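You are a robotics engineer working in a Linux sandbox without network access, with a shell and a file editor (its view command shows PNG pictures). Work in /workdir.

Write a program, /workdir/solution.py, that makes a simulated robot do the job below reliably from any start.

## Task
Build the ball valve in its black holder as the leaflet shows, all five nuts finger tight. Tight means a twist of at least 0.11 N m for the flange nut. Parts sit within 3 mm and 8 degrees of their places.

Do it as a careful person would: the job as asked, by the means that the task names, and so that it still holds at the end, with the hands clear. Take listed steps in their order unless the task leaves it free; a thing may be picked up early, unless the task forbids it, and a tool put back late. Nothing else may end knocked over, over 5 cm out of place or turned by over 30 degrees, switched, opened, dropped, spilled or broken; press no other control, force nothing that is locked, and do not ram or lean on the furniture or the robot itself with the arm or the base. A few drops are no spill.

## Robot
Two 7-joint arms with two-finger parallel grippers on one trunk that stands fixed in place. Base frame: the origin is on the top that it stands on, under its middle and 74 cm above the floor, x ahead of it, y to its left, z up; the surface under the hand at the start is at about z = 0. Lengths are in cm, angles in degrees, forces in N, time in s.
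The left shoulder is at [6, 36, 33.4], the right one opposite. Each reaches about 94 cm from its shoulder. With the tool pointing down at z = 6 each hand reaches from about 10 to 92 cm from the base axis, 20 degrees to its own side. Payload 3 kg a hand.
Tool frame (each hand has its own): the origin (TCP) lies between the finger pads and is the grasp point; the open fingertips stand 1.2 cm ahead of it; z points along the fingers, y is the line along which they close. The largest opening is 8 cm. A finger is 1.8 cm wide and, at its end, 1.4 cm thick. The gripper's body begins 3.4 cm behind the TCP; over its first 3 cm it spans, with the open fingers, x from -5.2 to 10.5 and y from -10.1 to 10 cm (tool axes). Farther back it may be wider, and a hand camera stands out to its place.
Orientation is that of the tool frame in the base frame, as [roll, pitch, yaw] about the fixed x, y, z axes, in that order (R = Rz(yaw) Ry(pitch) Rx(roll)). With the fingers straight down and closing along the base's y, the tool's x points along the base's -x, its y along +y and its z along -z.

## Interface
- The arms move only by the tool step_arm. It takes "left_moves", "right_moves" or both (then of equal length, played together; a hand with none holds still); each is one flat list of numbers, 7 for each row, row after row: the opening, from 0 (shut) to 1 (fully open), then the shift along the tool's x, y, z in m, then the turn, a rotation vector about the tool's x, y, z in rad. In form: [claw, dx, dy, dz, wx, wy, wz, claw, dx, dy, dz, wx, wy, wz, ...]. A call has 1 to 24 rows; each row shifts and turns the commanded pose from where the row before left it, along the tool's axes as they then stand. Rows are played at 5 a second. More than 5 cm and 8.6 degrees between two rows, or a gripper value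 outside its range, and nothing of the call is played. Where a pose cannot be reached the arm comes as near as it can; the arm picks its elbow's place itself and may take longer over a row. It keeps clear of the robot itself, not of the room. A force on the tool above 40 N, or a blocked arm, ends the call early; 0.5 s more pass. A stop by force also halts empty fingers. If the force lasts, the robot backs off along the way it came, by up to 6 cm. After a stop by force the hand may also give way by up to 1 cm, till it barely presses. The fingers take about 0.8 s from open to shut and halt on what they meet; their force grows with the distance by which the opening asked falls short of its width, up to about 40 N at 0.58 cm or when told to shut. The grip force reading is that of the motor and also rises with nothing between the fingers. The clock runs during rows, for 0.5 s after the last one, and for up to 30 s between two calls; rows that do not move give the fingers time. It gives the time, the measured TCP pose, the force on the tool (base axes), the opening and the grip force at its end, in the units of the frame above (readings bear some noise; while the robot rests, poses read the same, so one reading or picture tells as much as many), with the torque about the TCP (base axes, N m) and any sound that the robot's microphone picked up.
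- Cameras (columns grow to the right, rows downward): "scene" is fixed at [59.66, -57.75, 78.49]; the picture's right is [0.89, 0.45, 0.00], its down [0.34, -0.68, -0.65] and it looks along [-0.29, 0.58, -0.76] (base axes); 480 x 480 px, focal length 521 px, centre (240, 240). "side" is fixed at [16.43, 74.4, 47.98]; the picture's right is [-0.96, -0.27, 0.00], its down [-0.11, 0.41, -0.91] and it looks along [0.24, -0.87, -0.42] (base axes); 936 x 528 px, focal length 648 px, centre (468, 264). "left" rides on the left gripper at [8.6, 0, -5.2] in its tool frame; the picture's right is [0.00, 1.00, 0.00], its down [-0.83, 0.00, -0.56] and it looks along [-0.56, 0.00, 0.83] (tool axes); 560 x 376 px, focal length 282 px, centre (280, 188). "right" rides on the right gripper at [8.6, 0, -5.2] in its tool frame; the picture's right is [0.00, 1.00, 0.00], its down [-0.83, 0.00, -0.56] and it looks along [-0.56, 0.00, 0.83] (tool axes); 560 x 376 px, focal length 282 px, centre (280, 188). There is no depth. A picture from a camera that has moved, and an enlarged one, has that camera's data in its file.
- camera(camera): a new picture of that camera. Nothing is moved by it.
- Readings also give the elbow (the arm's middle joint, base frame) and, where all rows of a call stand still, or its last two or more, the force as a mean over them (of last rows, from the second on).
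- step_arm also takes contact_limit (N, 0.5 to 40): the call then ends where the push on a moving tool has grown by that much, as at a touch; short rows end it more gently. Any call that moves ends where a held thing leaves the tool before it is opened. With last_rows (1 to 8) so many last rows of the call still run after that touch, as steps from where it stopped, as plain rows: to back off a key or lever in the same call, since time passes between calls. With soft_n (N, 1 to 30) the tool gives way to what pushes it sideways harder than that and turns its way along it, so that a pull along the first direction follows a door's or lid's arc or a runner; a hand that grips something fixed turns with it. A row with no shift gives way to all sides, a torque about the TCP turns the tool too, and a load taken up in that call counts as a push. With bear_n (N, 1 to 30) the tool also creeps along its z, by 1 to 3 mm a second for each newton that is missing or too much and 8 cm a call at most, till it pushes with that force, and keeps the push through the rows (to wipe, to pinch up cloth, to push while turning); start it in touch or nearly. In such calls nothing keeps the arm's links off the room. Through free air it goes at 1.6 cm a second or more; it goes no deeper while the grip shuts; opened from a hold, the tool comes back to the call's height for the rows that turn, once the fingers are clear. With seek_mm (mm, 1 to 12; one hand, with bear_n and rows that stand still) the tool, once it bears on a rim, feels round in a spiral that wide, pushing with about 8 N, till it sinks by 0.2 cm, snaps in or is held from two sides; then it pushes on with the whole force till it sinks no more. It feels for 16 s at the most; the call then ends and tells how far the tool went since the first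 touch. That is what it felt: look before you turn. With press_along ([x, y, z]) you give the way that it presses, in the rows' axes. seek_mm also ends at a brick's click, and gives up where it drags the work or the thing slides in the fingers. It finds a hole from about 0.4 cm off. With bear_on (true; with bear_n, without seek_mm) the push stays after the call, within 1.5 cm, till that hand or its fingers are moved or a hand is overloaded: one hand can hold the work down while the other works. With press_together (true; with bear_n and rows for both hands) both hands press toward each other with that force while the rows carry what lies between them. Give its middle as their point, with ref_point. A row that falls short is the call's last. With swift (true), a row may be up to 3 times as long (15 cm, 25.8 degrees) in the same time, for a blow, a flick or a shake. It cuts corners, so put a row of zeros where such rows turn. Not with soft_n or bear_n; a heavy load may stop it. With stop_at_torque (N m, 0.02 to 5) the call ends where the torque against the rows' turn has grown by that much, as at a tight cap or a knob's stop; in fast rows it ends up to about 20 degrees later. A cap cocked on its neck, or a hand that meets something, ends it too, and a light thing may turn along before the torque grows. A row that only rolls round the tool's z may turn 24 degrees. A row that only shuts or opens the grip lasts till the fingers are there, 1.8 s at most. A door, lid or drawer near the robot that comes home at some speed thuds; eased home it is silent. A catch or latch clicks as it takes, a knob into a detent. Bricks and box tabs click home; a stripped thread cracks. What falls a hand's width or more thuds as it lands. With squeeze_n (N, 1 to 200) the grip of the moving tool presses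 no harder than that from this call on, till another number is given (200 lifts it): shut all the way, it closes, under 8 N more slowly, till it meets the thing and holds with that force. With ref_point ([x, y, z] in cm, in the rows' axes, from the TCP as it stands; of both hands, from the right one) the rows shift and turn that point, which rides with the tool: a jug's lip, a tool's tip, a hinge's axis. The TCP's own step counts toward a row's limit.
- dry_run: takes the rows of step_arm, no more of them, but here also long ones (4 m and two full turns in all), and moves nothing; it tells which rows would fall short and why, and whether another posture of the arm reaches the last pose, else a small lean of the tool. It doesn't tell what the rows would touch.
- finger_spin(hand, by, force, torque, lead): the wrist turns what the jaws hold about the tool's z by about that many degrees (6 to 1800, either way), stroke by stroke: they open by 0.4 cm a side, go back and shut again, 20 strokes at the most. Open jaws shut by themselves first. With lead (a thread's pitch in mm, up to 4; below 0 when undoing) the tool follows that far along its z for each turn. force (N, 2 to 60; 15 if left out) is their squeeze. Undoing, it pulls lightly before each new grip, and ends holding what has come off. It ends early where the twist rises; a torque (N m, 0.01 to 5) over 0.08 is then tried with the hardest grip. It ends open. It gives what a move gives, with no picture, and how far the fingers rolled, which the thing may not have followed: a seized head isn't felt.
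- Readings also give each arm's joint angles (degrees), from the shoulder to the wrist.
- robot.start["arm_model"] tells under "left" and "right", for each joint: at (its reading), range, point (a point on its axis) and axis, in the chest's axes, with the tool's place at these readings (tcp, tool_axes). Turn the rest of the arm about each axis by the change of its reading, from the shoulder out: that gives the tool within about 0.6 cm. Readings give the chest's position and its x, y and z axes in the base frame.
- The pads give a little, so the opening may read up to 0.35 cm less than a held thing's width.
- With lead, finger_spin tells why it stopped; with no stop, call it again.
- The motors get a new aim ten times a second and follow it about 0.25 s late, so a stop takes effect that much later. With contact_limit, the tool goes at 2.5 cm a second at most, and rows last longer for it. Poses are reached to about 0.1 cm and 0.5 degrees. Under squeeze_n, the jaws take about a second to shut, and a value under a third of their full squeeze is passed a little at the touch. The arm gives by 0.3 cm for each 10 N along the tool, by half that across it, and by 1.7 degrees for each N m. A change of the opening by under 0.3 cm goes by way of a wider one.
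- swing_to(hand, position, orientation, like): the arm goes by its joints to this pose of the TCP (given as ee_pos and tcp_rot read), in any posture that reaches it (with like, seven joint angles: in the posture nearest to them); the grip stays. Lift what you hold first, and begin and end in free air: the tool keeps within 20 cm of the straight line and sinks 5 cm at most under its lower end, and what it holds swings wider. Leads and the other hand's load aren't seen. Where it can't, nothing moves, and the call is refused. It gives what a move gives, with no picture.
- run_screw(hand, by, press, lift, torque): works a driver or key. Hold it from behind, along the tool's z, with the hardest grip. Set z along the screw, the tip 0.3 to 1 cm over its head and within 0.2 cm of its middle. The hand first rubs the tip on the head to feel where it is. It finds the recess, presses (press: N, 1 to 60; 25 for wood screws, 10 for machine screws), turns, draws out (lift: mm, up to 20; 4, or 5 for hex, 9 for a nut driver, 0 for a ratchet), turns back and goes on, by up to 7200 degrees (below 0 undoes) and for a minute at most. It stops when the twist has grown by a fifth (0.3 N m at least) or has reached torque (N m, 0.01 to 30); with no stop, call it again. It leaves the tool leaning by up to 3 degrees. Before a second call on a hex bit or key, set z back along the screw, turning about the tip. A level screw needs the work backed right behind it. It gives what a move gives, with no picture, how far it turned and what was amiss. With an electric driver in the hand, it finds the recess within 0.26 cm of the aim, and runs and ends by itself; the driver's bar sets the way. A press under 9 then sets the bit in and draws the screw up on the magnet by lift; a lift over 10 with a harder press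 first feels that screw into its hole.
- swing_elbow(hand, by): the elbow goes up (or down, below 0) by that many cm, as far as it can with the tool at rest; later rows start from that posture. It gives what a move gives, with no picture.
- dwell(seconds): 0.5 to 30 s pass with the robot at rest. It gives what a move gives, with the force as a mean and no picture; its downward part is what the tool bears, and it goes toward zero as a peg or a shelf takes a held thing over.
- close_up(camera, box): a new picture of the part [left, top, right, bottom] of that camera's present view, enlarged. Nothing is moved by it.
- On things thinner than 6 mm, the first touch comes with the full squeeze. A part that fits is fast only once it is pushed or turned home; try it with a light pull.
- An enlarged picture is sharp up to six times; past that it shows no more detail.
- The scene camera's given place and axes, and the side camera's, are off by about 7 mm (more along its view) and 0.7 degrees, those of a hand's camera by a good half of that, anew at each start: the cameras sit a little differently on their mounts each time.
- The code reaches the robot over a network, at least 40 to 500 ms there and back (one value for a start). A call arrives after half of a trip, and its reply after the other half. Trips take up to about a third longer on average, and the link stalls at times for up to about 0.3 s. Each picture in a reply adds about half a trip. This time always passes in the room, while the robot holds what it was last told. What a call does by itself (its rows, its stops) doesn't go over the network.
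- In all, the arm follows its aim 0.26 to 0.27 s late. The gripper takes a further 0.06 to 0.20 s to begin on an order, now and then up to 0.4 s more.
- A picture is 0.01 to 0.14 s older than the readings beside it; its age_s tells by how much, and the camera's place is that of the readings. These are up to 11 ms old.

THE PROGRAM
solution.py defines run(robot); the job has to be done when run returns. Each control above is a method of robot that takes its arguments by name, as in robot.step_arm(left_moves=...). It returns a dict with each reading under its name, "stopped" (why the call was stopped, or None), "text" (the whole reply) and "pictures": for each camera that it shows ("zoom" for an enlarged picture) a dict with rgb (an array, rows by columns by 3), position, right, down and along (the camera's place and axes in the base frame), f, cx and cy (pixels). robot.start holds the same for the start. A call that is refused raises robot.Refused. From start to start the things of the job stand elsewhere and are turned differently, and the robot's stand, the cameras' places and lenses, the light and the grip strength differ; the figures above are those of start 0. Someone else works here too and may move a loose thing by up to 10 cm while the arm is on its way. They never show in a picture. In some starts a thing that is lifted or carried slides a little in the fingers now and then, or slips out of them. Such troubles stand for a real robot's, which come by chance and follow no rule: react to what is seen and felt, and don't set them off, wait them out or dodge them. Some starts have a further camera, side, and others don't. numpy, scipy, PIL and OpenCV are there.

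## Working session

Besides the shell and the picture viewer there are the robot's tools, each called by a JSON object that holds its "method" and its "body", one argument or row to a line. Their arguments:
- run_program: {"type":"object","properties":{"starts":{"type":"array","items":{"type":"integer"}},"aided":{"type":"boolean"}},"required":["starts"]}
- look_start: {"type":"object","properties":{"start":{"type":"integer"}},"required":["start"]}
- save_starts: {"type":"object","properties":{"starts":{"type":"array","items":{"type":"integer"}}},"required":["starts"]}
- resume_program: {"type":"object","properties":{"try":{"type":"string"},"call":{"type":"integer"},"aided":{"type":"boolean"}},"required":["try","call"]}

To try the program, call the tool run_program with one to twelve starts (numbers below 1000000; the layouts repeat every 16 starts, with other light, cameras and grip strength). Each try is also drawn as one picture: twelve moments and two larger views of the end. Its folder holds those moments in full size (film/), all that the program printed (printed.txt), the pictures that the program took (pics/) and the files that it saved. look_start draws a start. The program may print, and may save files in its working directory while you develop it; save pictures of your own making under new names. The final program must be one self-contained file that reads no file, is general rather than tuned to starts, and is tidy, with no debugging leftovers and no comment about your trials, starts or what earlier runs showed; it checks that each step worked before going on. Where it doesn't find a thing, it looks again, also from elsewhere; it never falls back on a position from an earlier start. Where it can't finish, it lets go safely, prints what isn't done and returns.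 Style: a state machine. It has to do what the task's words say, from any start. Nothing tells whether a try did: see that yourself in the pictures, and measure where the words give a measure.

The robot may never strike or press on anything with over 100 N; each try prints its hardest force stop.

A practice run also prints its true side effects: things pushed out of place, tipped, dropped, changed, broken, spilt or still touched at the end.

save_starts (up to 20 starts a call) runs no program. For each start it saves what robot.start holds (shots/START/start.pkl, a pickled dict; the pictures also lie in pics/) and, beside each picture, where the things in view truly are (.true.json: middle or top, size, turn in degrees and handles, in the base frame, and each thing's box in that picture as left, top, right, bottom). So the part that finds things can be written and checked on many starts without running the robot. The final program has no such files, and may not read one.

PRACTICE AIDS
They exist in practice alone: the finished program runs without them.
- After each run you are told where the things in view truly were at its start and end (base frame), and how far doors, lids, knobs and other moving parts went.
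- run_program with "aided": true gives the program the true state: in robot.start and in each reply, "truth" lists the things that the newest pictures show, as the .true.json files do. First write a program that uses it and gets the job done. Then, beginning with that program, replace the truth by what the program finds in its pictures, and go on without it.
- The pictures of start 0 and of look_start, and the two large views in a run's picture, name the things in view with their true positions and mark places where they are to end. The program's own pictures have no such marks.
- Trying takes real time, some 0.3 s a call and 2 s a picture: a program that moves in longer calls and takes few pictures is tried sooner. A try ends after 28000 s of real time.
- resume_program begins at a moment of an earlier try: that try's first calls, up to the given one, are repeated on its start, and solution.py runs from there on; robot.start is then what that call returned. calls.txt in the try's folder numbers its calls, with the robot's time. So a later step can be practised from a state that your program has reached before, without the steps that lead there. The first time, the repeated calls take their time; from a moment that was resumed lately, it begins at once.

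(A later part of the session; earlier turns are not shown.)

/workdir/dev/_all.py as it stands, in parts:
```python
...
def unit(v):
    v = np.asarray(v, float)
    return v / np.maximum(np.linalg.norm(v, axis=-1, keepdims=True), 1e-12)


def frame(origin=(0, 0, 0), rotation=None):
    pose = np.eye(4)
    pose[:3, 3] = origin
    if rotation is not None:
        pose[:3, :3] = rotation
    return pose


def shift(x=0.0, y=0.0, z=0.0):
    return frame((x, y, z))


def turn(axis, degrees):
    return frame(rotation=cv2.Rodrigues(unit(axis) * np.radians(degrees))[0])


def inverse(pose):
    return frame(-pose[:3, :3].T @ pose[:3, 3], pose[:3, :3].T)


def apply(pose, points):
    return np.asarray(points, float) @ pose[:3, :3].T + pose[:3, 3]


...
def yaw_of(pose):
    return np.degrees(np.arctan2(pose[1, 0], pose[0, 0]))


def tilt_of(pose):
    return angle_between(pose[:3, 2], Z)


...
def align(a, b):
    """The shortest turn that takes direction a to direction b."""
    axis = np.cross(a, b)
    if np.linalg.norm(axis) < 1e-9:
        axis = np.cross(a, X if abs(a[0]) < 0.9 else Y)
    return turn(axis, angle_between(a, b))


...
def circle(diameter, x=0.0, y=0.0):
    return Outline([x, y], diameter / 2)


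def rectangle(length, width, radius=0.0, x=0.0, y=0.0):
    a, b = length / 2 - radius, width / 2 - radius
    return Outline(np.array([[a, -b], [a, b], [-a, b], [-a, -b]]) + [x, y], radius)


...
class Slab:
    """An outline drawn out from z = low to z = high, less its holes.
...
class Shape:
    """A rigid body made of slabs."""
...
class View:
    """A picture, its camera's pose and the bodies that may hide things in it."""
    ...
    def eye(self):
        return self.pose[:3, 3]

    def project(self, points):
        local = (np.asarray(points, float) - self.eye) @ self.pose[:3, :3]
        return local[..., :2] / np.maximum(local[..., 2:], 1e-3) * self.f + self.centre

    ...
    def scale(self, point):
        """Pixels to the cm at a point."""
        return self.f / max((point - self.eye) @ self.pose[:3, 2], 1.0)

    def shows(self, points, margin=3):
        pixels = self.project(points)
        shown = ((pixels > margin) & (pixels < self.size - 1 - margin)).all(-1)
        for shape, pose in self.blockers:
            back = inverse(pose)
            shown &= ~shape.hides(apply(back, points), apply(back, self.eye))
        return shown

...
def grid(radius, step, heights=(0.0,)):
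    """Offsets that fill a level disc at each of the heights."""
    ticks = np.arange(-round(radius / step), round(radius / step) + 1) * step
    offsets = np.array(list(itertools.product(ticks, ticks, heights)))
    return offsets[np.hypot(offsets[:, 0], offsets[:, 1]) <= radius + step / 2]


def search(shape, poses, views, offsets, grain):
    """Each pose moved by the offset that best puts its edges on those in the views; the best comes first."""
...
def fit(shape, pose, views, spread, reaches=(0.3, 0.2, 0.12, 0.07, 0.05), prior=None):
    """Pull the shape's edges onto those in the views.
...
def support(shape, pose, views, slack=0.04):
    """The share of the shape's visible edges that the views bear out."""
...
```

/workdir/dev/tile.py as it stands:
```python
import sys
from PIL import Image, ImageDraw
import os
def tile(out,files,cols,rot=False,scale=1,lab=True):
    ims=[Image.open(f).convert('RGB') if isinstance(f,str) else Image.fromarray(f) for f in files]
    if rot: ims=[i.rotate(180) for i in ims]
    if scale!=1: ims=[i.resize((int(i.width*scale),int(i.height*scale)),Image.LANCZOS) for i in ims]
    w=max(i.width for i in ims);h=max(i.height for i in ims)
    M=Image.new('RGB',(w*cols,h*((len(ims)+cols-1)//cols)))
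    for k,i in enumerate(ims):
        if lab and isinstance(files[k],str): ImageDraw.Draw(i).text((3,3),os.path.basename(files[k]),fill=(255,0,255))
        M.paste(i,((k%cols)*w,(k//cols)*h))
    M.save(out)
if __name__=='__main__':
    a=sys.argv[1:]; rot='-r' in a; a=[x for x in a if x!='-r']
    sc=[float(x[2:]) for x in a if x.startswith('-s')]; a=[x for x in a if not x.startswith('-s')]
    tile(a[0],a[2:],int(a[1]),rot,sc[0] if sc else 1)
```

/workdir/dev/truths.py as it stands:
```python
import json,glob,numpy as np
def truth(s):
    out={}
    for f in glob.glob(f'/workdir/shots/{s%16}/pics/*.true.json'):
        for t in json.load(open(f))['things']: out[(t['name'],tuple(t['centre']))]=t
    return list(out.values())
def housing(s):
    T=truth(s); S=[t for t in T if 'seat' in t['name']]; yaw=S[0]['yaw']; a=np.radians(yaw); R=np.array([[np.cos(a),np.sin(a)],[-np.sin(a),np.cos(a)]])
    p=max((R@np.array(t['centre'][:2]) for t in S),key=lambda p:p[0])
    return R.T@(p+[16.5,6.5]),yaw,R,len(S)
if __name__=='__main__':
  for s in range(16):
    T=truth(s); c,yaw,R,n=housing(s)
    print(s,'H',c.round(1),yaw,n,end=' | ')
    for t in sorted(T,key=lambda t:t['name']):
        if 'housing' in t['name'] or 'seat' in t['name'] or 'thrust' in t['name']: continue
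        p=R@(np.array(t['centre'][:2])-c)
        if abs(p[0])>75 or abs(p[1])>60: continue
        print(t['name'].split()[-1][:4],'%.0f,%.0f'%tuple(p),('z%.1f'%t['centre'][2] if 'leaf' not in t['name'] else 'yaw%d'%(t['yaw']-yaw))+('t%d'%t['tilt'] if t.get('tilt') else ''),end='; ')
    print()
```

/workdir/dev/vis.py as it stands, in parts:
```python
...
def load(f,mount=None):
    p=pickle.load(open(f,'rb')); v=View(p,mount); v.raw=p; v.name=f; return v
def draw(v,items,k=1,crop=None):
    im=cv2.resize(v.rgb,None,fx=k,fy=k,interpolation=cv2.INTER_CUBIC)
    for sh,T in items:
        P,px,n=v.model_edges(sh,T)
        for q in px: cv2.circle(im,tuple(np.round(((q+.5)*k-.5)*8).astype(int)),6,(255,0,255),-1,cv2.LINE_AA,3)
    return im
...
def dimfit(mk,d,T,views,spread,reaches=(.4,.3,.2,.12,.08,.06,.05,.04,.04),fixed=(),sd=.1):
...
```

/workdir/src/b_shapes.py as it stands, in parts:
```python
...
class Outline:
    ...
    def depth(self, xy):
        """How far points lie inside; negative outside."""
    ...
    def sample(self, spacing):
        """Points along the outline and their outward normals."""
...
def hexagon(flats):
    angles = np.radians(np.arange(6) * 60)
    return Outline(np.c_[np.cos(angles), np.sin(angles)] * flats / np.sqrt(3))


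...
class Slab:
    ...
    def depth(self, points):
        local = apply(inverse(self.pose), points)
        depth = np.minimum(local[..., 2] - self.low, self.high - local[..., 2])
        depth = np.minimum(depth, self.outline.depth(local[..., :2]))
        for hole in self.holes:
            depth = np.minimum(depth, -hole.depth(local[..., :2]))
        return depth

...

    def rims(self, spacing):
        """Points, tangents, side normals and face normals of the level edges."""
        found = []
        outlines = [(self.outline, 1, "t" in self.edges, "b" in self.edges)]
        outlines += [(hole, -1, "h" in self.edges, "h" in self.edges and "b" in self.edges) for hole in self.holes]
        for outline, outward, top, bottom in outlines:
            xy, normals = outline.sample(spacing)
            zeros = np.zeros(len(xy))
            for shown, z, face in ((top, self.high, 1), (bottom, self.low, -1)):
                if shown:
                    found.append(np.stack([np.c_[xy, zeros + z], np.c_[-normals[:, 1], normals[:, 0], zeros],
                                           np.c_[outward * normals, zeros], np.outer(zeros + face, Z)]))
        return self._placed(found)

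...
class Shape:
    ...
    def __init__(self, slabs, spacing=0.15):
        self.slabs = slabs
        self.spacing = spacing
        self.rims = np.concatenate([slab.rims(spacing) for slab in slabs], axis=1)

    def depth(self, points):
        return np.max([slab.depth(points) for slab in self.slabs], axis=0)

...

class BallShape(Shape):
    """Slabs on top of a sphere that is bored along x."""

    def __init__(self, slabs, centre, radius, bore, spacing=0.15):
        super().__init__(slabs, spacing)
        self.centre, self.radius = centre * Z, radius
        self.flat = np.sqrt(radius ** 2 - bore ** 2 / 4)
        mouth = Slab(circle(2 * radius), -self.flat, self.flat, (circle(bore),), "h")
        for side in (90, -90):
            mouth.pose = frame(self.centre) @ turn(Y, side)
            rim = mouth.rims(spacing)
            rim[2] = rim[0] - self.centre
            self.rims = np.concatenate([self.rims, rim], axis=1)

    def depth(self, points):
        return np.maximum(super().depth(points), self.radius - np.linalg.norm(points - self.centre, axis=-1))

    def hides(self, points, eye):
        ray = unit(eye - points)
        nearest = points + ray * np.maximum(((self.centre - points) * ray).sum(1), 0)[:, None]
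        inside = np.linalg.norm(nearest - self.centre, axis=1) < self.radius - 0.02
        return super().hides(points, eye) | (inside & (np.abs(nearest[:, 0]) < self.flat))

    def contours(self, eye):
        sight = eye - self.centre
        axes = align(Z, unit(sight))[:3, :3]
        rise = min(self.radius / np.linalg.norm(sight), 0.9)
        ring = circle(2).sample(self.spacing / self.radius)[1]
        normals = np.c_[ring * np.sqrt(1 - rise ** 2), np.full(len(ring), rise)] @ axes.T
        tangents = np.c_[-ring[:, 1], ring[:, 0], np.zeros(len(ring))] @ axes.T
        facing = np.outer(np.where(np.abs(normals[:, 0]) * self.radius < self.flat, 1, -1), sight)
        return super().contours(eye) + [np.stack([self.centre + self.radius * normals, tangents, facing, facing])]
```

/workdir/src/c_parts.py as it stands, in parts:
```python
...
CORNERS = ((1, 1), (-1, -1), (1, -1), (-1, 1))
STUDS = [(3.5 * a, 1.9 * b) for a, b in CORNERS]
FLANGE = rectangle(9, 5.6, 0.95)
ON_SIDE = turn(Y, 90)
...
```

View /workdir/v/a.png

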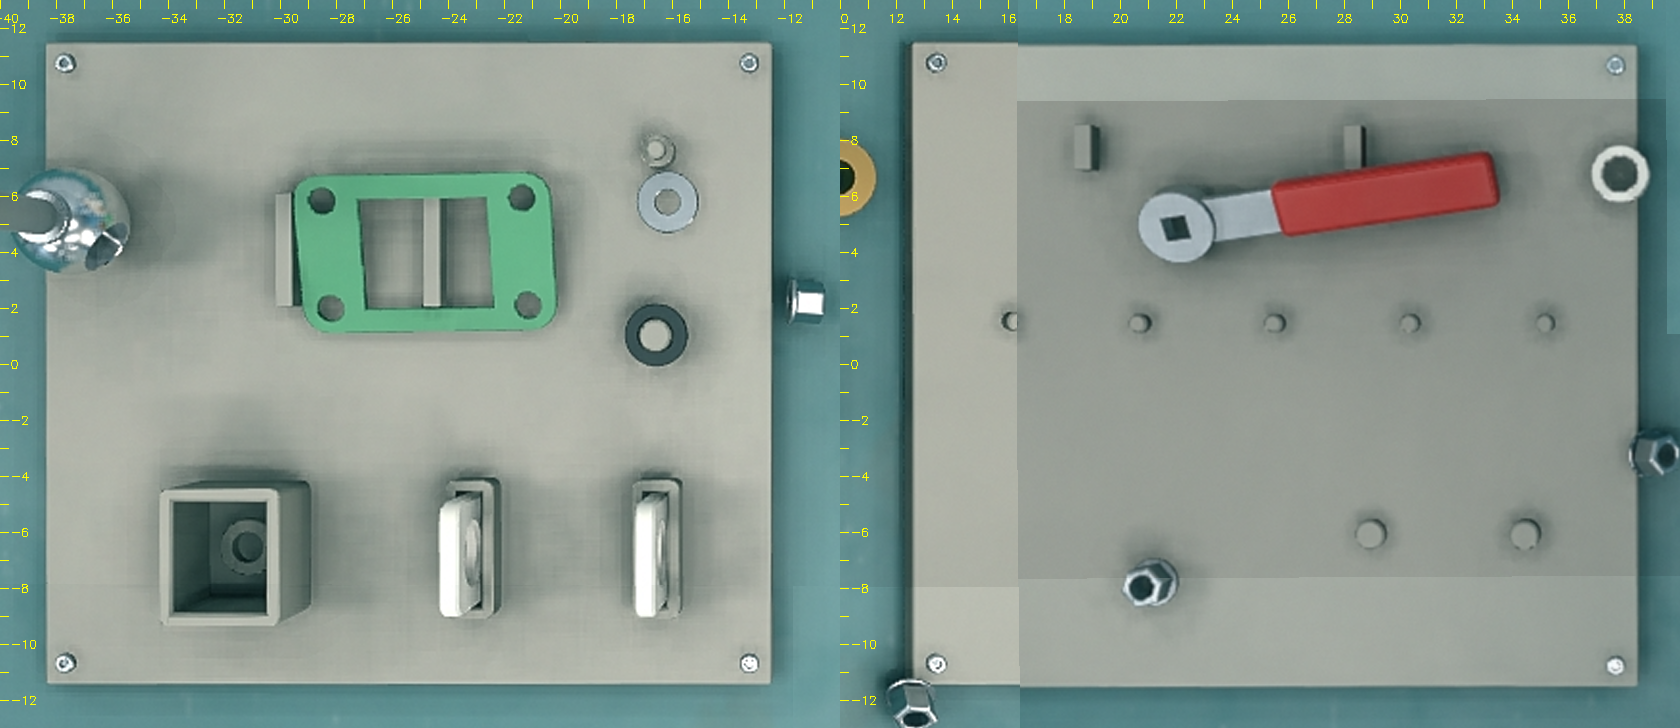

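```bash
cd /workdir; cat > /tmp/t.py <<'E'
exec(open('/workdir/dev/vis.py').read())
C=pickle.load(open('dev/cal012.pkl','rb')); V=[]
for s in (1,2,6,11):
    M,H=C[s]
    for f in glob.glob(f'runs/012_start{s}/part_*.pkl')+glob.glob(f'runs/012_start{s}/tile_*.pkl'):
        v=load(f); h=v.raw.get('hand') or ('left' if 'left' in f else 'right'); v.pose=inverse(H)@v.reported@M[h]; V.append(v)
ims=[]
def go(n,mk,d,xy):
    P=np.array([[*xy,1.]]); W=sorted([v for v in V if v.shows(P,40)[0]],key=lambda v:-v.scale(P[0]))[:14]
    print(n,len(W),end=''); d,T=dimfit(mk,d,shift(*xy),W,np.array([.3,.3,1e-3,1e-3,1e-3,1e-3]),sd=.2)
    v=max(W[:6],key=lambda v:-unit(v.eye-P[0])[2]); im=draw(v,[(mk(d),T)],2); c=v.project(P[0]+[0,0,.6])*2; r=int(v.scale(P[0])*(9 if n in('cup','seat','rail1','rail2') else 4)); ims.append(cv2.resize(cv2.getRectSubPix(im,(2*r,2*r),tuple(map(float,c))),(330,330)))
peg=lambda d:Shape([Slab(circle(d['d']),.8,d['z'],edges='ts')],.1)
peg2=lambda d:Shape([Slab(circle(d['d']),.8,d['z'],edges='ts'),Slab(circle(d['e']),d['z'],d['t'],edges='ts')],.1)
blk=lambda d:Shape([Slab(rectangle(d['l'],d['w']),.8,d['z'],edges='tbs')],.1)
box=lambda d:Shape([Slab(rectangle(d['l'],d['w'],.3),.8,d['z'],(rectangle(d['l']-d['k'],d['w']-d['k']),),edges='tsh')],.15)
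go('nutpeg',peg,dict(d=.68,z=1.3),(25.5,1.5)); go('nutpeg',peg,dict(d=.68,z=1.3),(15.9,1.5)); go('p29',peg,dict(d=1.05,z=1.3),(29,-6)); go('p34',peg,dict(d=1.05,z=1.3),(34.5,-6))
go('steelpeg',peg2,dict(d=1.2,z=1.6,e=.75,t=2.1),(-16.5,7.5)); go('blk1',blk,dict(l=.6,w=1.6,z=1.6),(18.9,7.6)); go('blk2',blk,dict(l=.6,w=1.6,z=1.6),(28.4,7.6))
go('rail2',blk,dict(l=.6,w=4,z=1.7),(-24.6,4)); go('seat',box,dict(l=1.6,w=4.9,z=2,k=.7),(-16.5,-6.5)); go('cup',box,dict(l=4.1,w=4.7,z=4.6,k=.8),(-31,-6.5))
tile('v/a.png',ims,5,rot=True)
E
python3 /tmp/t.py; python3 dev/tile.py v/b.png 2 -s0.85 shots/2/pics/000_side.png shots/2/pics/000_scene.png shots/13/pics/000_side.png shots/13/pics/000_scene.png 2>&1 | tail -1; ls shots/*/pics/000_side.png
```

```text
nutpeg 13 pose [25.573  1.326 -0.   ] [ 0. -0.  1.] -0.0 0.0 sup 0.43 {'d': 0.655, 'z': 1.136}
nutpeg 11 pose [16.016  1.379 -0.   ] [ 0. -0.  1.] 0.0 0.0 sup 0.45 {'d': 0.624, 'z': 1.154}
p29 6 pose [28.966 -6.212 -0.   ] [-0. -0.  1.] -0.0 0.0 sup 0.45 {'d': 1.023, 'z': 0.991}
p34 6 pose [34.444 -6.221 -0.   ] [-0.  0.  1.] 0.0 0.0 sup 0.42 {'d': 1.059, 'z': 1.029}
steelpeg 11 pose [-16.481   7.481  -0.   ] [ 0. -0.  1.] 0.0 0.0 sup 0.49 {'d': 1.163, 'z': 1.6, 'e': 0.596, 't': 1.961}
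blk1 14 pose [19.022  7.65  -0.   ] [-0. -0.  1.] 0.0 0.0 sup 0.46 {'l': 0.582, 'w': 1.621, 'z': 1.521}
blk2 12 pose [28.489  7.649 -0.   ] [-0.  0.  1.] 0.0 0.0 sup 0.31 {'l': 0.583, 'w': 1.626, 'z': 1.532}
rail2 14 pose [-24.391   3.917   0.   ] [-0.  0.  1.] -0.0 0.0 sup 0.54 {'l': 0.576, 'w': 3.956, 'z': 1.701}
seat 9 pose [-16.466  -6.463  -0.   ] [0. 0. 1.] 0.0 0.0 sup 0.54 {'l': 1.683, 'w': 4.862, 'z': 2.112, 'k': 0.72}
cup 4 pose [-30.874  -6.417  -0.   ] [ 0. -0.  1.] 0.0 0.0 sup 0.56 {'l': 4.319, 'w': 4.552, 'z': 4.351, 'k': 0.727}
shots/0/pics/000_side.png
shots/1/pics/000_side.png
shots/10/pics/000_side.png
shots/11/pics/000_side.png
shots/12/pics/000_side.png
shots/13/pics/000_side.png
shots/14/pics/000_side.png
shots/15/pics/000_side.png
shots/2/pics/000_side.png
shots/3/pics/000_side.png
shots/4/pics/000_side.png
shots/5/pics/000_side.png
shots/6/pics/000_side.png
shots/7/pics/000_side.png
shots/8/pics/000_side.png
shots/9/pics/000_side.png
```

View /workdir/v/a.png

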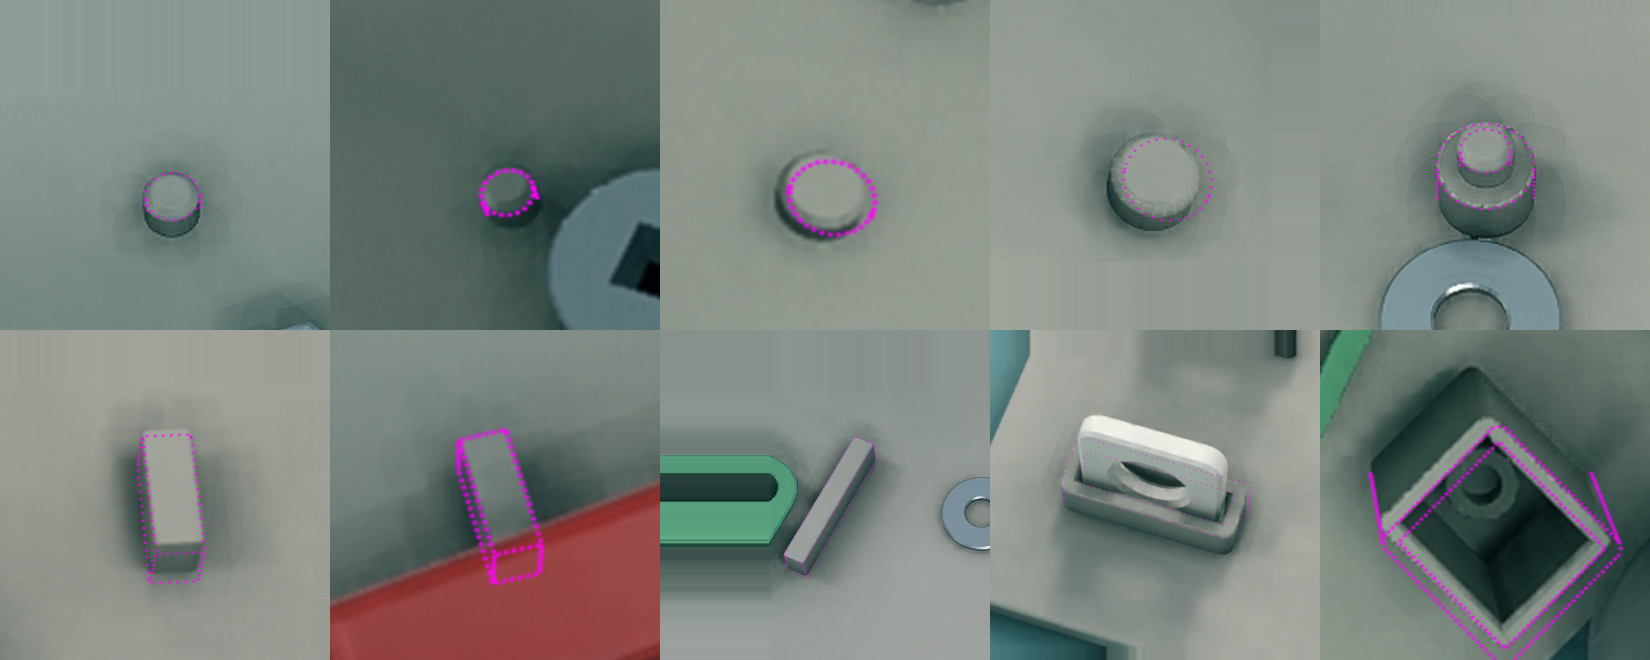

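```bash
cd /workdir; cat > /tmp/t.py <<'E'
exec(open('/workdir/dev/vis.py').read())
C=pickle.load(open('dev/cal012.pkl','rb')); V=[]
for s in (1,2,6,11):
    M,H=C[s]
    for f in glob.glob(f'runs/012_start{s}/part_seat*.pkl')+glob.glob(f'runs/012_start{s}/tile_*.pkl'):
        v=load(f); h=v.raw.get('hand') or ('left' if 'left' in f else 'right'); v.pose=inverse(H)@v.reported@M[h]; V.append(v)
ims=[]
for x in (-16.5,-23):
    P=np.array([x,-6.5,2.7]); W=[v for v in V if v.shows(P[None],20)[0]]
    for sg in (1,-1):
        v=max(W,key=lambda v:sg*unit(v.eye-P)[0]*v.scale(P)**.5); r=int(v.scale(P)*2.8); print(x,unit(v.eye-P))
        ims.append(cv2.resize(cv2.getRectSubPix(v.rgb,(2*r,2*r),tuple(map(float,v.project(P)))),(330,330),interpolation=cv2.INTER_CUBIC)[::-1,::-1].copy())
tile('v/a.png',ims,4)
from PIL import Image
a=Image.open('v/a.png'); b=Image.open('shots/2/pics/000_side.png'); c=Image.open('shots/13/pics/000_scene.png'); m=Image.new('RGB',(1420,860)); m.paste(a,(0,0)); m.paste(b,(0,330)); m.paste(c,(938,330)); m.save('v/a.png')
E
python3 /tmp/t.py
```

```text
-16.5 [0.428 0.155 0.891]
-16.5 [-0.074 -0.421  0.904]
-23 [0.423 0.167 0.891]
-23 [-0.444 -0.024  0.896]
```

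View /workdir/v/a.png

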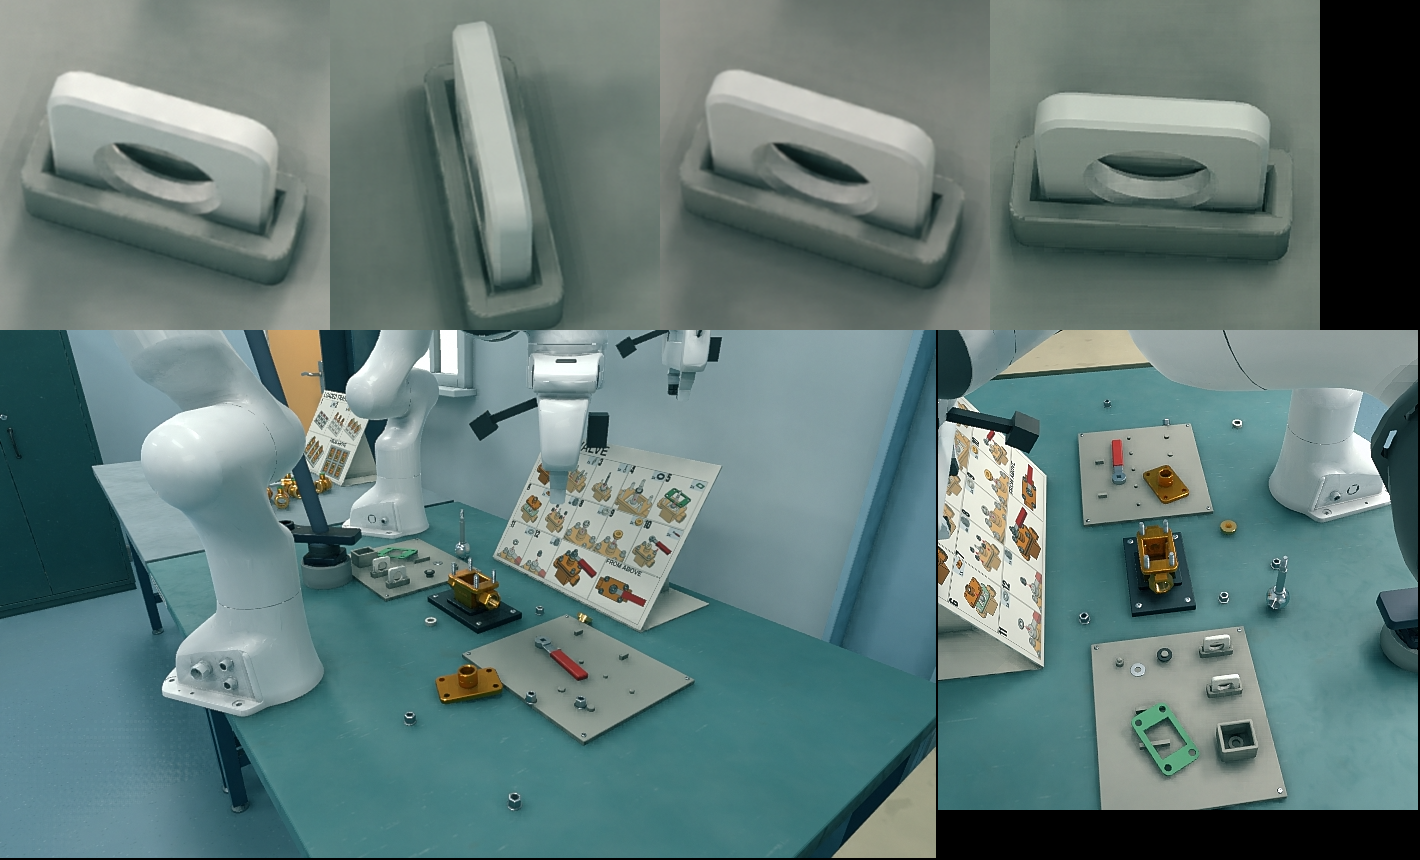

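```bash
cd /workdir
cat >> src/c_parts.py <<'E'
def tray_shape(x, fittings):
    screws = [Slab(circle(0.7, x + 12.2 * a, 10.7 * b), 0.8, 0.85, edges="t") for a, b in CORNERS]
    return Shape([Slab(rectangle(26, 23, x=x), 0, 0.8, edges="t"), *screws,
                  *[Slab(outline, 0.8, top, holes, "") for outline, top, holes in fittings]], 0.4)


TRAYS = (
    tray_shape(-25.5, [(rectangle(4.2, 4.6, 0.3, -31, -6.5), 4.6, (rectangle(3.4, 3.8, 0, -31, -6.5),)),
                       *[(rectangle(1.7, 4.9, 0.3, x, -6.5), 2.1, ()) for x in (-23, -16.5)],
                       *[(rectangle(0.6, 4, 0, x, 4), 1.7, ()) for x in (-29.6, -24.4)],
                       (circle(1.5, -16.5, 1), 1.6, ()), (circle(1.15, -16.5, 1), 2.15, ()),
                       (circle(1.2, -16.5, 7.5), 1.6, ()), (circle(0.7, -16.5, 7.5), 2.05, ())]),
    tray_shape(25.5, [*[(circle(0.7, 15.9 + 4.8 * k, 1.5), 1.25, ()) for k in range(5)],
                      *[(circle(1.1, x, -6), 1.2, ()) for x in (29, 34.5)],
                      *[(rectangle(0.6, 1.6, 0, x, 7.75), 1.6, ()) for x in (19, 28.5)]]),
)

# The leaflet's frame lies in the middle of its lower edge.
LEAFLET = Shape([Slab(rectangle(42, 30, y=15), -0.3, 0, edges="t", pose=turn(X, 62))], 1.0)
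LEAFLET_STAND = Shape([Slab(rectangle(42, 19.5 - y, y=(19.5 + y) / 2), 0, min(1.9 * y + 1.9, 27), edges="")
                       for y in range(14)], 2.0)

# ---------------------------------------------------------------- the robot's own bodies


def block(x, y, z):
    return Slab(rectangle(x[1] - x[0], y[1] - y[0], 0, np.mean(x), np.mean(y)), *z, edges="")


def finger_blocks(opening):
    return [block((-half, half), sorted((side * opening / 2, side * (opening / 2 + thickness))), z)
            for side in (1, -1)
            for half, thickness, z in ((0.9, 1.2, (-0.6, 1.2)), (1.0, 2.0, (-2.2, -0.6)), (1.1, 2.6, (-3.6, -2.2)))]


HAND_BLOCKS = [
    block((-2.1, 2.1), (-10.1, 10.1), (-6, -3.5)), block((-3.2, 3.2), (-10.1, 10.1), (-11, -6)),
    block((-5.2, -2.8), (-1.6, 1.6), (-8, -4.5)),
    block((2, 8), (-0.8, 0.8), (-9.5, -6.6)), block((7.5, 10.8), (-1.4, 1.4), (-8.2, -4.9)),
    block((-4.6, 4.6), (-4.6, 4.6), (-16, -11)), block((-7.5, 7.5), (-7.5, 7.5), (-30, -15)),
]
CAMERA = frame((8.63, 0, -5.15), np.array([[0, 1, 0], [-0.8267, 0, -0.5627], [-0.5627, 0, 0.8267]]).T)
TRUNK = Shape([Slab(circle(10), 0, 8), block((-8, 6.5), (-4, 4), (7, 10)), Slab(circle(5), 0, 60)], 2.0)
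ARM_FOOT = Shape([Slab(rectangle(24, 19, 7, x=-4), 0, 6), Slab(circle(14), 0, 45)], 2.0)

# ---------------------------------------------------------------- the loose parts


@dataclass(eq=False)
class Kind:
    """One sort of part.  Its frame stands upright, with the origin where the part is best recognised."""
    name: str
    colour: str
    shape: Shape
    twins: list  # turns that leave the part looking the same
    rests: list  # attitudes in which it may be found
    grain: float = 0.07  # how finely its edges are searched for

    @property
    def reach(self):
        return float(np.linalg.norm(self.shape.rims[0], axis=1).max())

    def lowest(self, pose):
        return float(apply(pose, self.shape.rims[0])[:, 2].min())


def spun(attitudes, step, period=360):
    return [turn(Z, yaw) @ attitude for attitude in attitudes for yaw in np.arange(0, period, step)]


def ring(name, colour, diameter, bore, height):
    shape = Shape([Slab(circle(diameter), -height / 2, height / 2, (circle(bore),), "th" + "bs" * (height > 0.5))], 0.1)
    return Kind(name, colour, shape, spun([UPRIGHT, FLIPPED], 15),
                [UPRIGHT] + spun([turn(Y, 20), turn(Y, 40)], 30) + spun([ON_SIDE] * (height > 0.5), 20, 180))


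UPRIGHT, FLIPPED = np.eye(4), turn(X, 180)
STUD_HOLES = [circle(0.93, *stud) for stud in STUDS]

SEAT = Kind("seat", "white",
            Shape([Slab(rectangle(3.8, 3.8, 0.58), -0.31, 0.31, (circle(2.25),), pose=ON_SIDE)]),
            spun([turn(X, roll) for roll in (0, 90, 180, 270)], 180),
            spun([UPRIGHT], 10, 180) + spun([ON_SIDE], 10, 90), 0.1)
BALL = Kind("ball", "steel",
            BallShape([Slab(circle(0.93), -2.39, -1.8, edges="bs"), Slab(circle(1.75), 1.4, 1.83, edges="t"),
                       Slab(circle(1.19), 1.83, 6.54, edges="ts"), Slab(rectangle(0.81, 0.81), 6.54, 7.46, edges="ts"),
                       Slab(circle(0.77), 7.46, 9.15, edges="ts")], 1.81, 1.97),
            spun([UPRIGHT], 180),
            spun([UPRIGHT], 15, 180) + spun([turn(Y, 99) @ turn(Z, roll) for roll in (0, 90)], 7.5), 0.14)
THRUST_WASHER = ring("thrust washer", "black", 2.2, 1.3, 0.27)
GASKET = Kind("gasket", "green",
              Shape([Slab(FLANGE, -0.1, 0.1, (rectangle(4.5, 3.92), *STUD_HOLES), "th")], 0.2),
              spun([UPRIGHT, FLIPPED], 180), spun([UPRIGHT, turn(Y, 11), turn(Y, -11)], 7.5, 180), 0.15)
BONNET = Kind("bonnet", "brass",
              Shape([Slab(FLANGE, -0.75, 0, STUD_HOLES), Slab(circle(2.8), 0, 2.25, (circle(2.06),), "tsh")], 0.2),
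              spun([UPRIGHT], 180), spun([UPRIGHT], 7.5, 180), 0.15)
NUT = Kind("nut", "steel",
           Shape([Slab(circle(1.66), -0.6, -0.5, edges="tb"),
                  Slab(hexagon(1.3), -0.5, 0.55, (circle(0.87),), "tsh"),
                  Slab(circle(1.2), -0.6, -0.55, (circle(0.87),), "hb")], 0.1),
           spun([UPRIGHT], 60),
           spun([UPRIGHT, FLIPPED], 15, 60) + spun([turn(Y, 101) @ turn(Z, 30)], 15)
           + spun([turn(Y, 38) @ turn(Z, roll) for roll in (0, 30)], 30))
PACKING_RING = ring("packing ring", "white", 2.0, 1.27, 0.74)
BUSH = Kind("gland bush", "brass",
            Shape([Slab(circle(1.88), -0.65, -0.15, edges="bs"), Slab(circle(2.73), -0.15, 0.62, (circle(1.25),))], 0.1),
            spun([UPRIGHT], 15), [UPRIGHT, FLIPPED] + spun([turn(Y, 20), turn(Y, 40), ON_SIDE], 30))
HUB = -7.3
LEVER = Kind("lever", "red",
             Shape([Slab(rectangle(7.7, 1.92, 0.2), -0.45, 0.45),
                    Slab(rectangle(2.4, 1.6, x=-5), -0.2, 0.2, edges=""),
                    Slab(circle(2.55, HUB), -0.5, 0.5, (rectangle(0.86, 0.86, x=HUB),))], 0.15),
             [UPRIGHT, FLIPPED], spun([UPRIGHT, turn(X, 28), turn(X, -28)], 7.5), 0.15)
STEEL_WASHER = ring("steel washer", "steel", 2.15, 0.95, 0.2)
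KINDS = (SEAT, BALL, THRUST_WASHER, GASKET, BONNET, NUT, PACKING_RING, BUSH, LEVER, STEEL_WASHER)


E
python3 - <<'E'
s=open('/workdir/src/b_shapes.py').read()
old=s[s.index("class BallShape"):]
new='''class BallShape(Shape):
    """Slabs around a sphere that is bored along x."""

    def __init__(self, slabs, radius, bore):
        super().__init__(slabs)
        self.radius = radius
        self.flat = np.sqrt(radius ** 2 - bore ** 2 / 4)
        self.solids = slabs + [Slab(circle(2 * radius), -1.4, 1.4)]
        for side in (90, -90):
            rim = Slab(circle(2 * radius), 0, self.flat, (circle(bore),), "h", turn(Y, side)).rims(self.spacing)
            rim[2] = rim[0]
            self.rims = np.concatenate([self.rims, rim], axis=1)

    def hides(self, points, eye):
        ray = unit(eye - points)
        nearest = points + ray * np.maximum(-(points * ray).sum(1), 0)[:, None]
        inside = np.linalg.norm(nearest, axis=1) < self.radius - 0.02
        return super().hides(points, eye) | (inside & (np.abs(nearest[:, 0]) < self.flat))

    def contours(self, eye):
        axes = align(Z, unit(eye))[:3, :3]
        rise = min(self.radius / np.linalg.norm(eye), 0.9)
        around = circle(2).sample(self.spacing / self.radius)[1]
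        normals = np.c_[around * np.sqrt(1 - rise ** 2), np.full(len(around), rise)] @ axes.T
        tangents = np.c_[-around[:, 1], around[:, 0], np.zeros(len(around))] @ axes.T
        facing = np.outer(np.where(np.abs(normals[:, 0]) * self.radius < self.flat, 1, -1), eye)
        return super().contours(eye) + [np.stack([self.radius * normals, tangents, facing, facing])]


'''
s=s.replace(old,new)
s=s.replace('''        self.slabs = slabs
        self.spacing = spacing
''','''        self.slabs = self.solids = slabs
        self.spacing = spacing
''')
s=s.replace("return np.max([slab.depth(points) for slab in self.slabs], axis=0)","return np.max([slab.depth(points) for slab in self.solids], axis=0)")
s=s.replace('''    def rims(self, spacing):''','''    def hull(self, spacing=0.25):
        """Points round its top and its bottom."""
        xy = self.outline.sample(spacing)[0] if self.outline.radius else self.outline.corners
        return apply(self.pose, np.vstack([np.c_[xy, np.full(len(xy), z)] for z in (self.low, self.high)]))

    def rims(self, spacing):''')
open('/workdir/src/b_shapes.py','w').write(s)
E
cat > /tmp/t.py <<'E'
exec(open('/workdir/dev/vis.py').read())
from truths import truth
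C=pickle.load(open('dev/cal012.pkl','rb')); ims=[]
for s in (1,2,6,11):
    M,H=C[s]; V=[load(f'runs/012_start{s}/wide_{h}.pkl',M[h]) for h in M]
    t=[t for t in truth(s) if t['name']=='leaflet' and np.hypot(*(np.array(t['centre'][:2])-H[:2,3]))<40][0]
    T=shift(*t['centre'][:2])@turn(Z,t['yaw'])@shift(y=-9.65); print(t['size'],t['foot_top_z'],T[:3,3])
    st=pickle.load(open(f'shots/{s}/start.pkl','rb')); W=[View(st['pictures'][c]) for c in ('scene','side')]
    ims+=[draw(V[0],[(LEAFLET,T),(TRAYS[0],H),(TRAYS[1],H)])[::-1,::-1].copy(),draw(W[1],[(LEAFLET,T)])[:376,200:760]]
tile('v/a.png',ims[:6],3)
E
python3 /tmp/t.py
```

```text
[42.0, 19.3, 26.5] [0.0, 26.5] [49.951 20.732  0.   ]
[42.0, 19.3, 26.5] [0.0, 26.5] [46.642  1.419  0.   ]
[42.0, 19.3, 26.5] [0.0, 26.5] [48.956  0.337  0.   ]
[42.0, 19.3, 26.5] [0.0, 26.5] [50.963 -2.695  0.   ]
```

View /workdir/v/a.png

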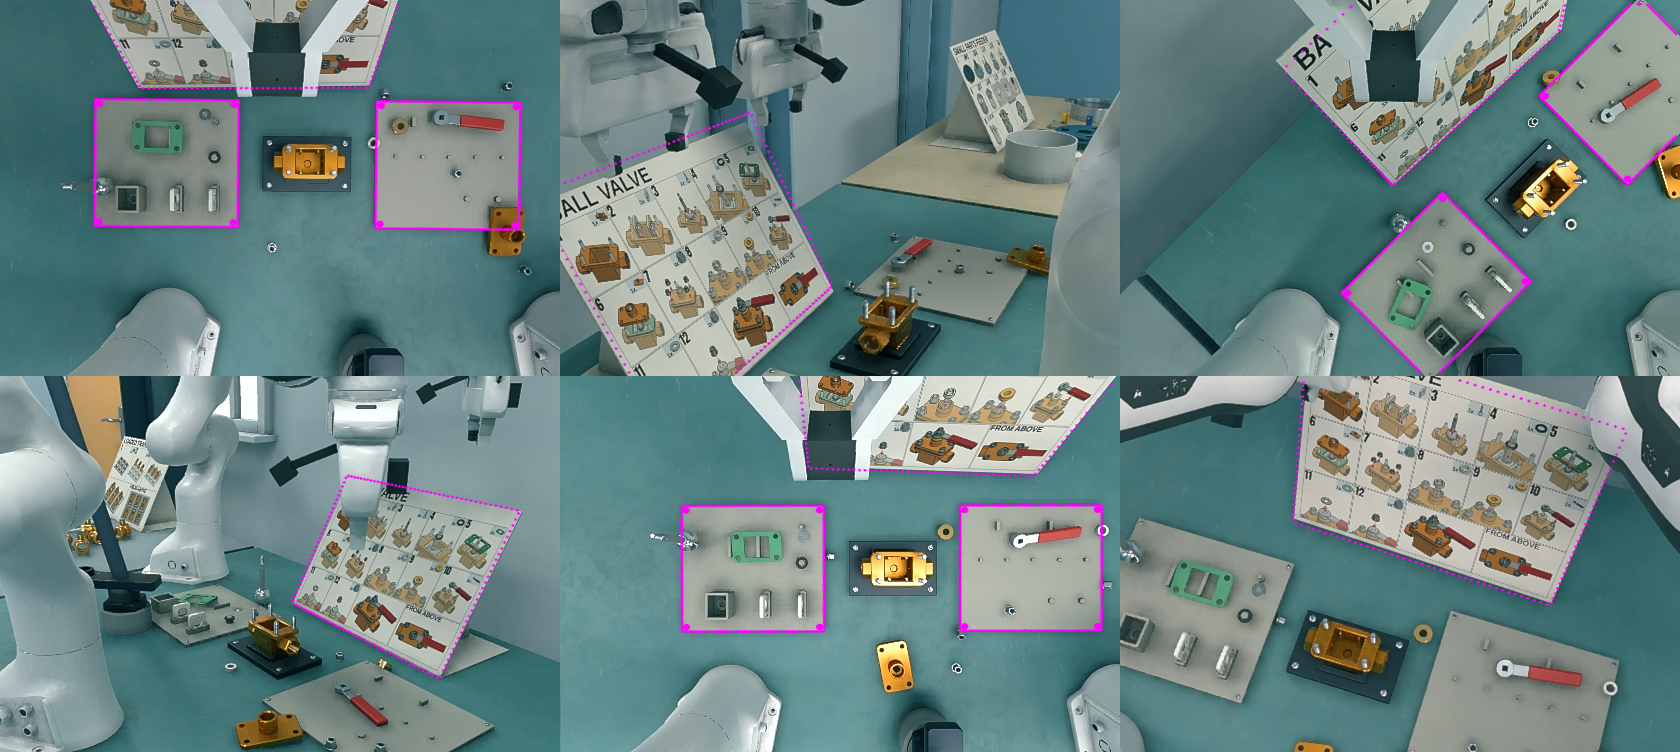

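```bash
cd /workdir; cat > /tmp/t.py <<'E'
exec(open('/workdir/dev/vis.py').read())
from truths import truth,housing
res={}
for s in range(16):
    c=housing(s)[0]
    t=[t for t in truth(s) if t['name']=='leaflet' and np.hypot(*(np.array(t['centre'][:2])-c))<40][0]
    T=shift(*t['centre'][:2])@turn(Z,t['yaw'])@shift(y=-9.65)
    st=pickle.load(open(f'shots/{s}/start.pkl','rb')); W=[View(st['pictures'][c]) for c in ('scene','side')]
    for a in range(52,65,2):
        for h in (25.8,26.4):
            L=h/np.sin(np.radians(a)); S=Shape([Slab(rectangle(42,L,y=L/2),-.3,0,edges='t',pose=turn(X,a))],1.)
            res.setdefault((a,h),[]).append(sum(search(S,[T],[w],grid(1.2,.2),.2)[0][0] for w in W))
print({k:round(np.mean(v),2) for k,v in res.items()})
E
python3 /tmp/t.py
cat >> src/e_finding.py <<'E'
def locate(kind, views, point, radius, ground):
    """The pose of a part of this kind near the point, and how well the views bear it out."""
    heights = np.arange(0, 1.7, 2.5 * kind.grain) if len(views) > 1 else (0.0, 0.8)
    floor = min(ground(point + offset) for offset in grid(radius + 1, 1.0))
    poses = [shift(*point[:2], floor - kind.lowest(rest)) @ rest for rest in kind.rests]
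    found = search(kind.shape, poses, views, grid(radius, 2 * kind.grain, heights), 1.5 * kind.grain)
    return best_fit(kind, [pose for _, pose in found[:6]], views, (0.2, 0.2, 0.3, 12, 12, 12))


def best_fit(kind, poses, views, spread):
    reaches = kind.grain * np.array([3, 2.2, 1.5, 1, 0.7])
    fits = [fit(kind.shape, pose, views, spread, reaches) for pose in poses]
    return max(((pose, support(kind.shape, pose, views)) for pose in fits), key=lambda entry: entry[1])


E
cat > dev/loc1.py <<'E'
exec(open('/workdir/dev/vis.py').read())
C=pickle.load(open('dev/cal012.pkl','rb')); ims=[]
K={'seat':SEAT,'ball':BALL,'thrust':THRUST_WASHER,'gasket':GASKET,'bonnet':BONNET,'nut':NUT,'ring':PACKING_RING,'bush':BUSH,'lever':LEVER,'steel':STEEL_WASHER}
for s in (1,2,6,11):
    M,H=C[s]; tr=pickle.load(open(f'runs/012_start{s}/truth.pkl','rb'))
    def ground(p):
        q=apply(inverse(H),p); return .8*(abs(abs(q[0])-25.5)<13 and abs(q[1])<11.5)
    for k,t in enumerate(tr):
        F=sorted(glob.glob(f'runs/012_start{s}/part_*_{k}_?.pkl'))
        if len(F)<2: continue
        V=[load(f) for f in F]
        for v in V: v.pose=v.reported@M[v.raw['hand']]
        kind=K[F[0].split('_')[-3]]; c=np.array(t['centre']); R=turn(Z,t['yaw'])
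        p=c.copy()
        if kind is LEVER: p=c+R[:3,0]*2.35
        if kind is BALL and t['tilt']>50: p=c+[-3.4,0,0]
        t0=time.time(); T,sup=locate(kind,V,p+[.3,-.2,0],.8,ground); dt=time.time()-t0
        cen=apply(T,{LEVER:[-2.35,0,0],BALL:[0,0,3.41],BONNET:[0,0,.78]}.get(kind,[0,0,0]))
        print(s,'%-14s'%kind.name,'err',(cen-c).round(2),'tilt %.0f/%d yaw %.0f/%d sup %.2f t %.1f'%(tilt_of(T),t['tilt'],yaw_of(T),t['yaw'],sup,dt))
        im=draw(V[0],[(kind.shape,T)]); r=int(V[0].scale(c)*(kind.reach*.8+.6)); ims.append(cv2.resize(cv2.getRectSubPix(im,(2*r,2*r),tuple(map(float,V[0].project(c)))),(200,200)))
tile('v/a.png',ims,8,rot=True)
E
python3 dev/loc1.py
```

```text
{(52, 25.8): np.float64(3.79), (52, 26.4): np.float64(3.76), (54, 25.8): np.float64(4.05), (54, 26.4): np.float64(4.07), (56, 25.8): np.float64(4.54), (56, 26.4): np.float64(4.51), (58, 25.8): np.float64(5.77), (58, 26.4): np.float64(5.23), (60, 25.8): np.float64(6.72), (60, 26.4): np.float64(6.48), (62, 25.8): np.float64(5.71), (62, 26.4): np.float64(5.64), (64, 25.8): np.float64(4.83), (64, 26.4): np.float64(5.0)}
1 thrust washer  err [ 0.01 -0.09 -0.15] tilt 6/0 yaw -150/-90 sup 0.88 t 0.1
1 gasket         err [ 0.03 -0.07 -0.04] tilt 0/0 yaw 89/-92 sup 0.94 t 0.1
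1 packing ring   err [ 0.02 -0.04 -0.06] tilt 40/40 yaw 90/-6 sup 0.94 t 0.1
1 gland bush     err [ 0.09 -0.09  0.04] tilt 3/0 yaw 180/-178 sup 0.91 t 0.2
1 lever          err [ 0.01 -0.01 -0.09] tilt 5/0 yaw -96/-96 sup 0.71 t 0.4
1 steel washer   err [ 0.03 -0.04 -0.14] tilt 0/0 yaw -120/-88 sup 0.91 t 0.1
1 nut            err [-0.03 -0.09  0.06] tilt 1/0 yaw 37/-172 sup 0.86 t 0.3
1 nut            err [ 0.06 -0.08 -0.  ] tilt 2/0 yaw 45/73 sup 0.80 t 0.3
1 nut            err [ 0.03 -0.08 -0.03] tilt 99/101 yaw 101/176 sup 0.75 t 0.3
2 seat           err [ 0.01 -0.08 -0.11] tilt 0/0 yaw 135/-45 sup 0.75 t 0.1
2 seat           err [-0.06 -0.08  0.17] tilt 1/0 yaw 135/-45 sup 0.77 t 0.1
2 ball           err [ 0.1  -0.12  0.08] tilt 0/0 yaw 13/13 sup 0.71 t 0.7
2 thrust washer  err [-0.03 -0.08  0.02] tilt 4/0 yaw -60/-45 sup 0.92 t 0.1
2 gasket         err [ 0.07 -0.03 -0.1 ] tilt 7/7 yaw 157/-23 sup 0.92 t 0.1
2 bonnet         err [ 0.1  -0.12 -0.06] tilt 5/5 yaw 21/-159 sup 0.80 t 0.2
2 packing ring   err [ 0.03 -0.09 -0.05] tilt 2/0 yaw 0/1 sup 0.94 t 0.1
2 gland bush     err [ 0.12 -0.01 -0.06] tilt 33/33 yaw 61/-19 sup 0.90 t 0.2
2 lever          err [ 0.09 -0.09 -0.18] tilt 6/0 yaw -57/-56 sup 0.64 t 0.4
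2 steel washer   err [ 0.04 -0.12 -0.04] tilt 2/0 yaw -90/-36 sup 0.90 t 0.1
2 nut            err [ 0.08 -0.12 -0.04] tilt 0/0 yaw 4/153 sup 0.79 t 0.3
2 nut            err [ 0.06 -0.12 -0.07] tilt 1/0 yaw -21/129 sup 0.82 t 0.3
6 ball           err [ 0.02 -0.13  0.08] tilt 0/0 yaw 56/-125 sup 0.63 t 0.6
6 thrust washer  err [ 0.03 -0.09 -0.09] tilt 5/0 yaw -150/-90 sup 0.88 t 0.1
6 gasket         err [ 0.02 -0.13 -0.03] tilt 12/11 yaw 91/-89 sup 0.89 t 0.1
6 bonnet         err [ 0.07 -0.07 -0.02] tilt 0/0 yaw 11/-169 sup 0.73 t 0.2
6 packing ring   err [ 0.04 -0.08 -0.07] tilt 1/0 yaw -150/52 sup 0.96 t 0.1
6 gland bush     err [ 0.07 -0.06  0.  ] tilt 3/0 yaw 151/-41 sup 0.87 t 0.2
6 lever          err [ 0.09 -0.05 -0.13] tilt 21/24 yaw -81/-82 sup 0.80 t 0.4
6 steel washer   err [ 0.09 -0.05 -0.08] tilt 0/0 yaw 0/-95 sup 0.89 t 0.1
6 nut            err [ 0.01 -0.1  -0.06] tilt 102/101 yaw 21/-10 sup 0.72 t 0.3
6 nut            err [ 0.05 -0.13  0.06] tilt 39/36 yaw 148/62 sup 0.77 t 0.3
6 nut            err [ 0.02 -0.13  0.02] tilt 2/0 yaw 42/132 sup 0.81 t 0.3
11 ball           err [-0.04 -0.11  0.05] tilt 100/99 yaw 92/83 sup 0.55 t 0.6
11 thrust washer  err [-0.04 -0.1  -0.13] tilt 5/0 yaw 0/-90 sup 0.87 t 0.1
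11 gasket         err [-0.08 -0.06 -0.04] tilt 12/11 yaw 86/-94 sup 0.91 t 0.1
11 bonnet         err [-0.02 -0.15 -0.06] tilt 0/0 yaw 145/-35 sup 0.68 t 0.2
11 packing ring   err [-0.   -0.11 -0.02] tilt 0/0 yaw -60/-80 sup 0.90 t 0.1
11 gland bush     err [-0.07 -0.15  0.06] tilt 2/0 yaw -180/149 sup 0.88 t 0.2
11 lever          err [-0.04 -0.11  0.2 ] tilt 8/7 yaw -95/-94 sup 0.61 t 0.5
11 steel washer   err [-0.07 -0.08  0.  ] tilt 2/0 yaw -90/-95 sup 0.91 t 0.1
11 nut            err [-0.08 -0.16  0.02] tilt 2/0 yaw 29/58 sup 0.81 t 0.3
11 nut            err [-0.02 -0.13  0.08] tilt 0/0 yaw 25/175 sup 0.79 t 0.3
```

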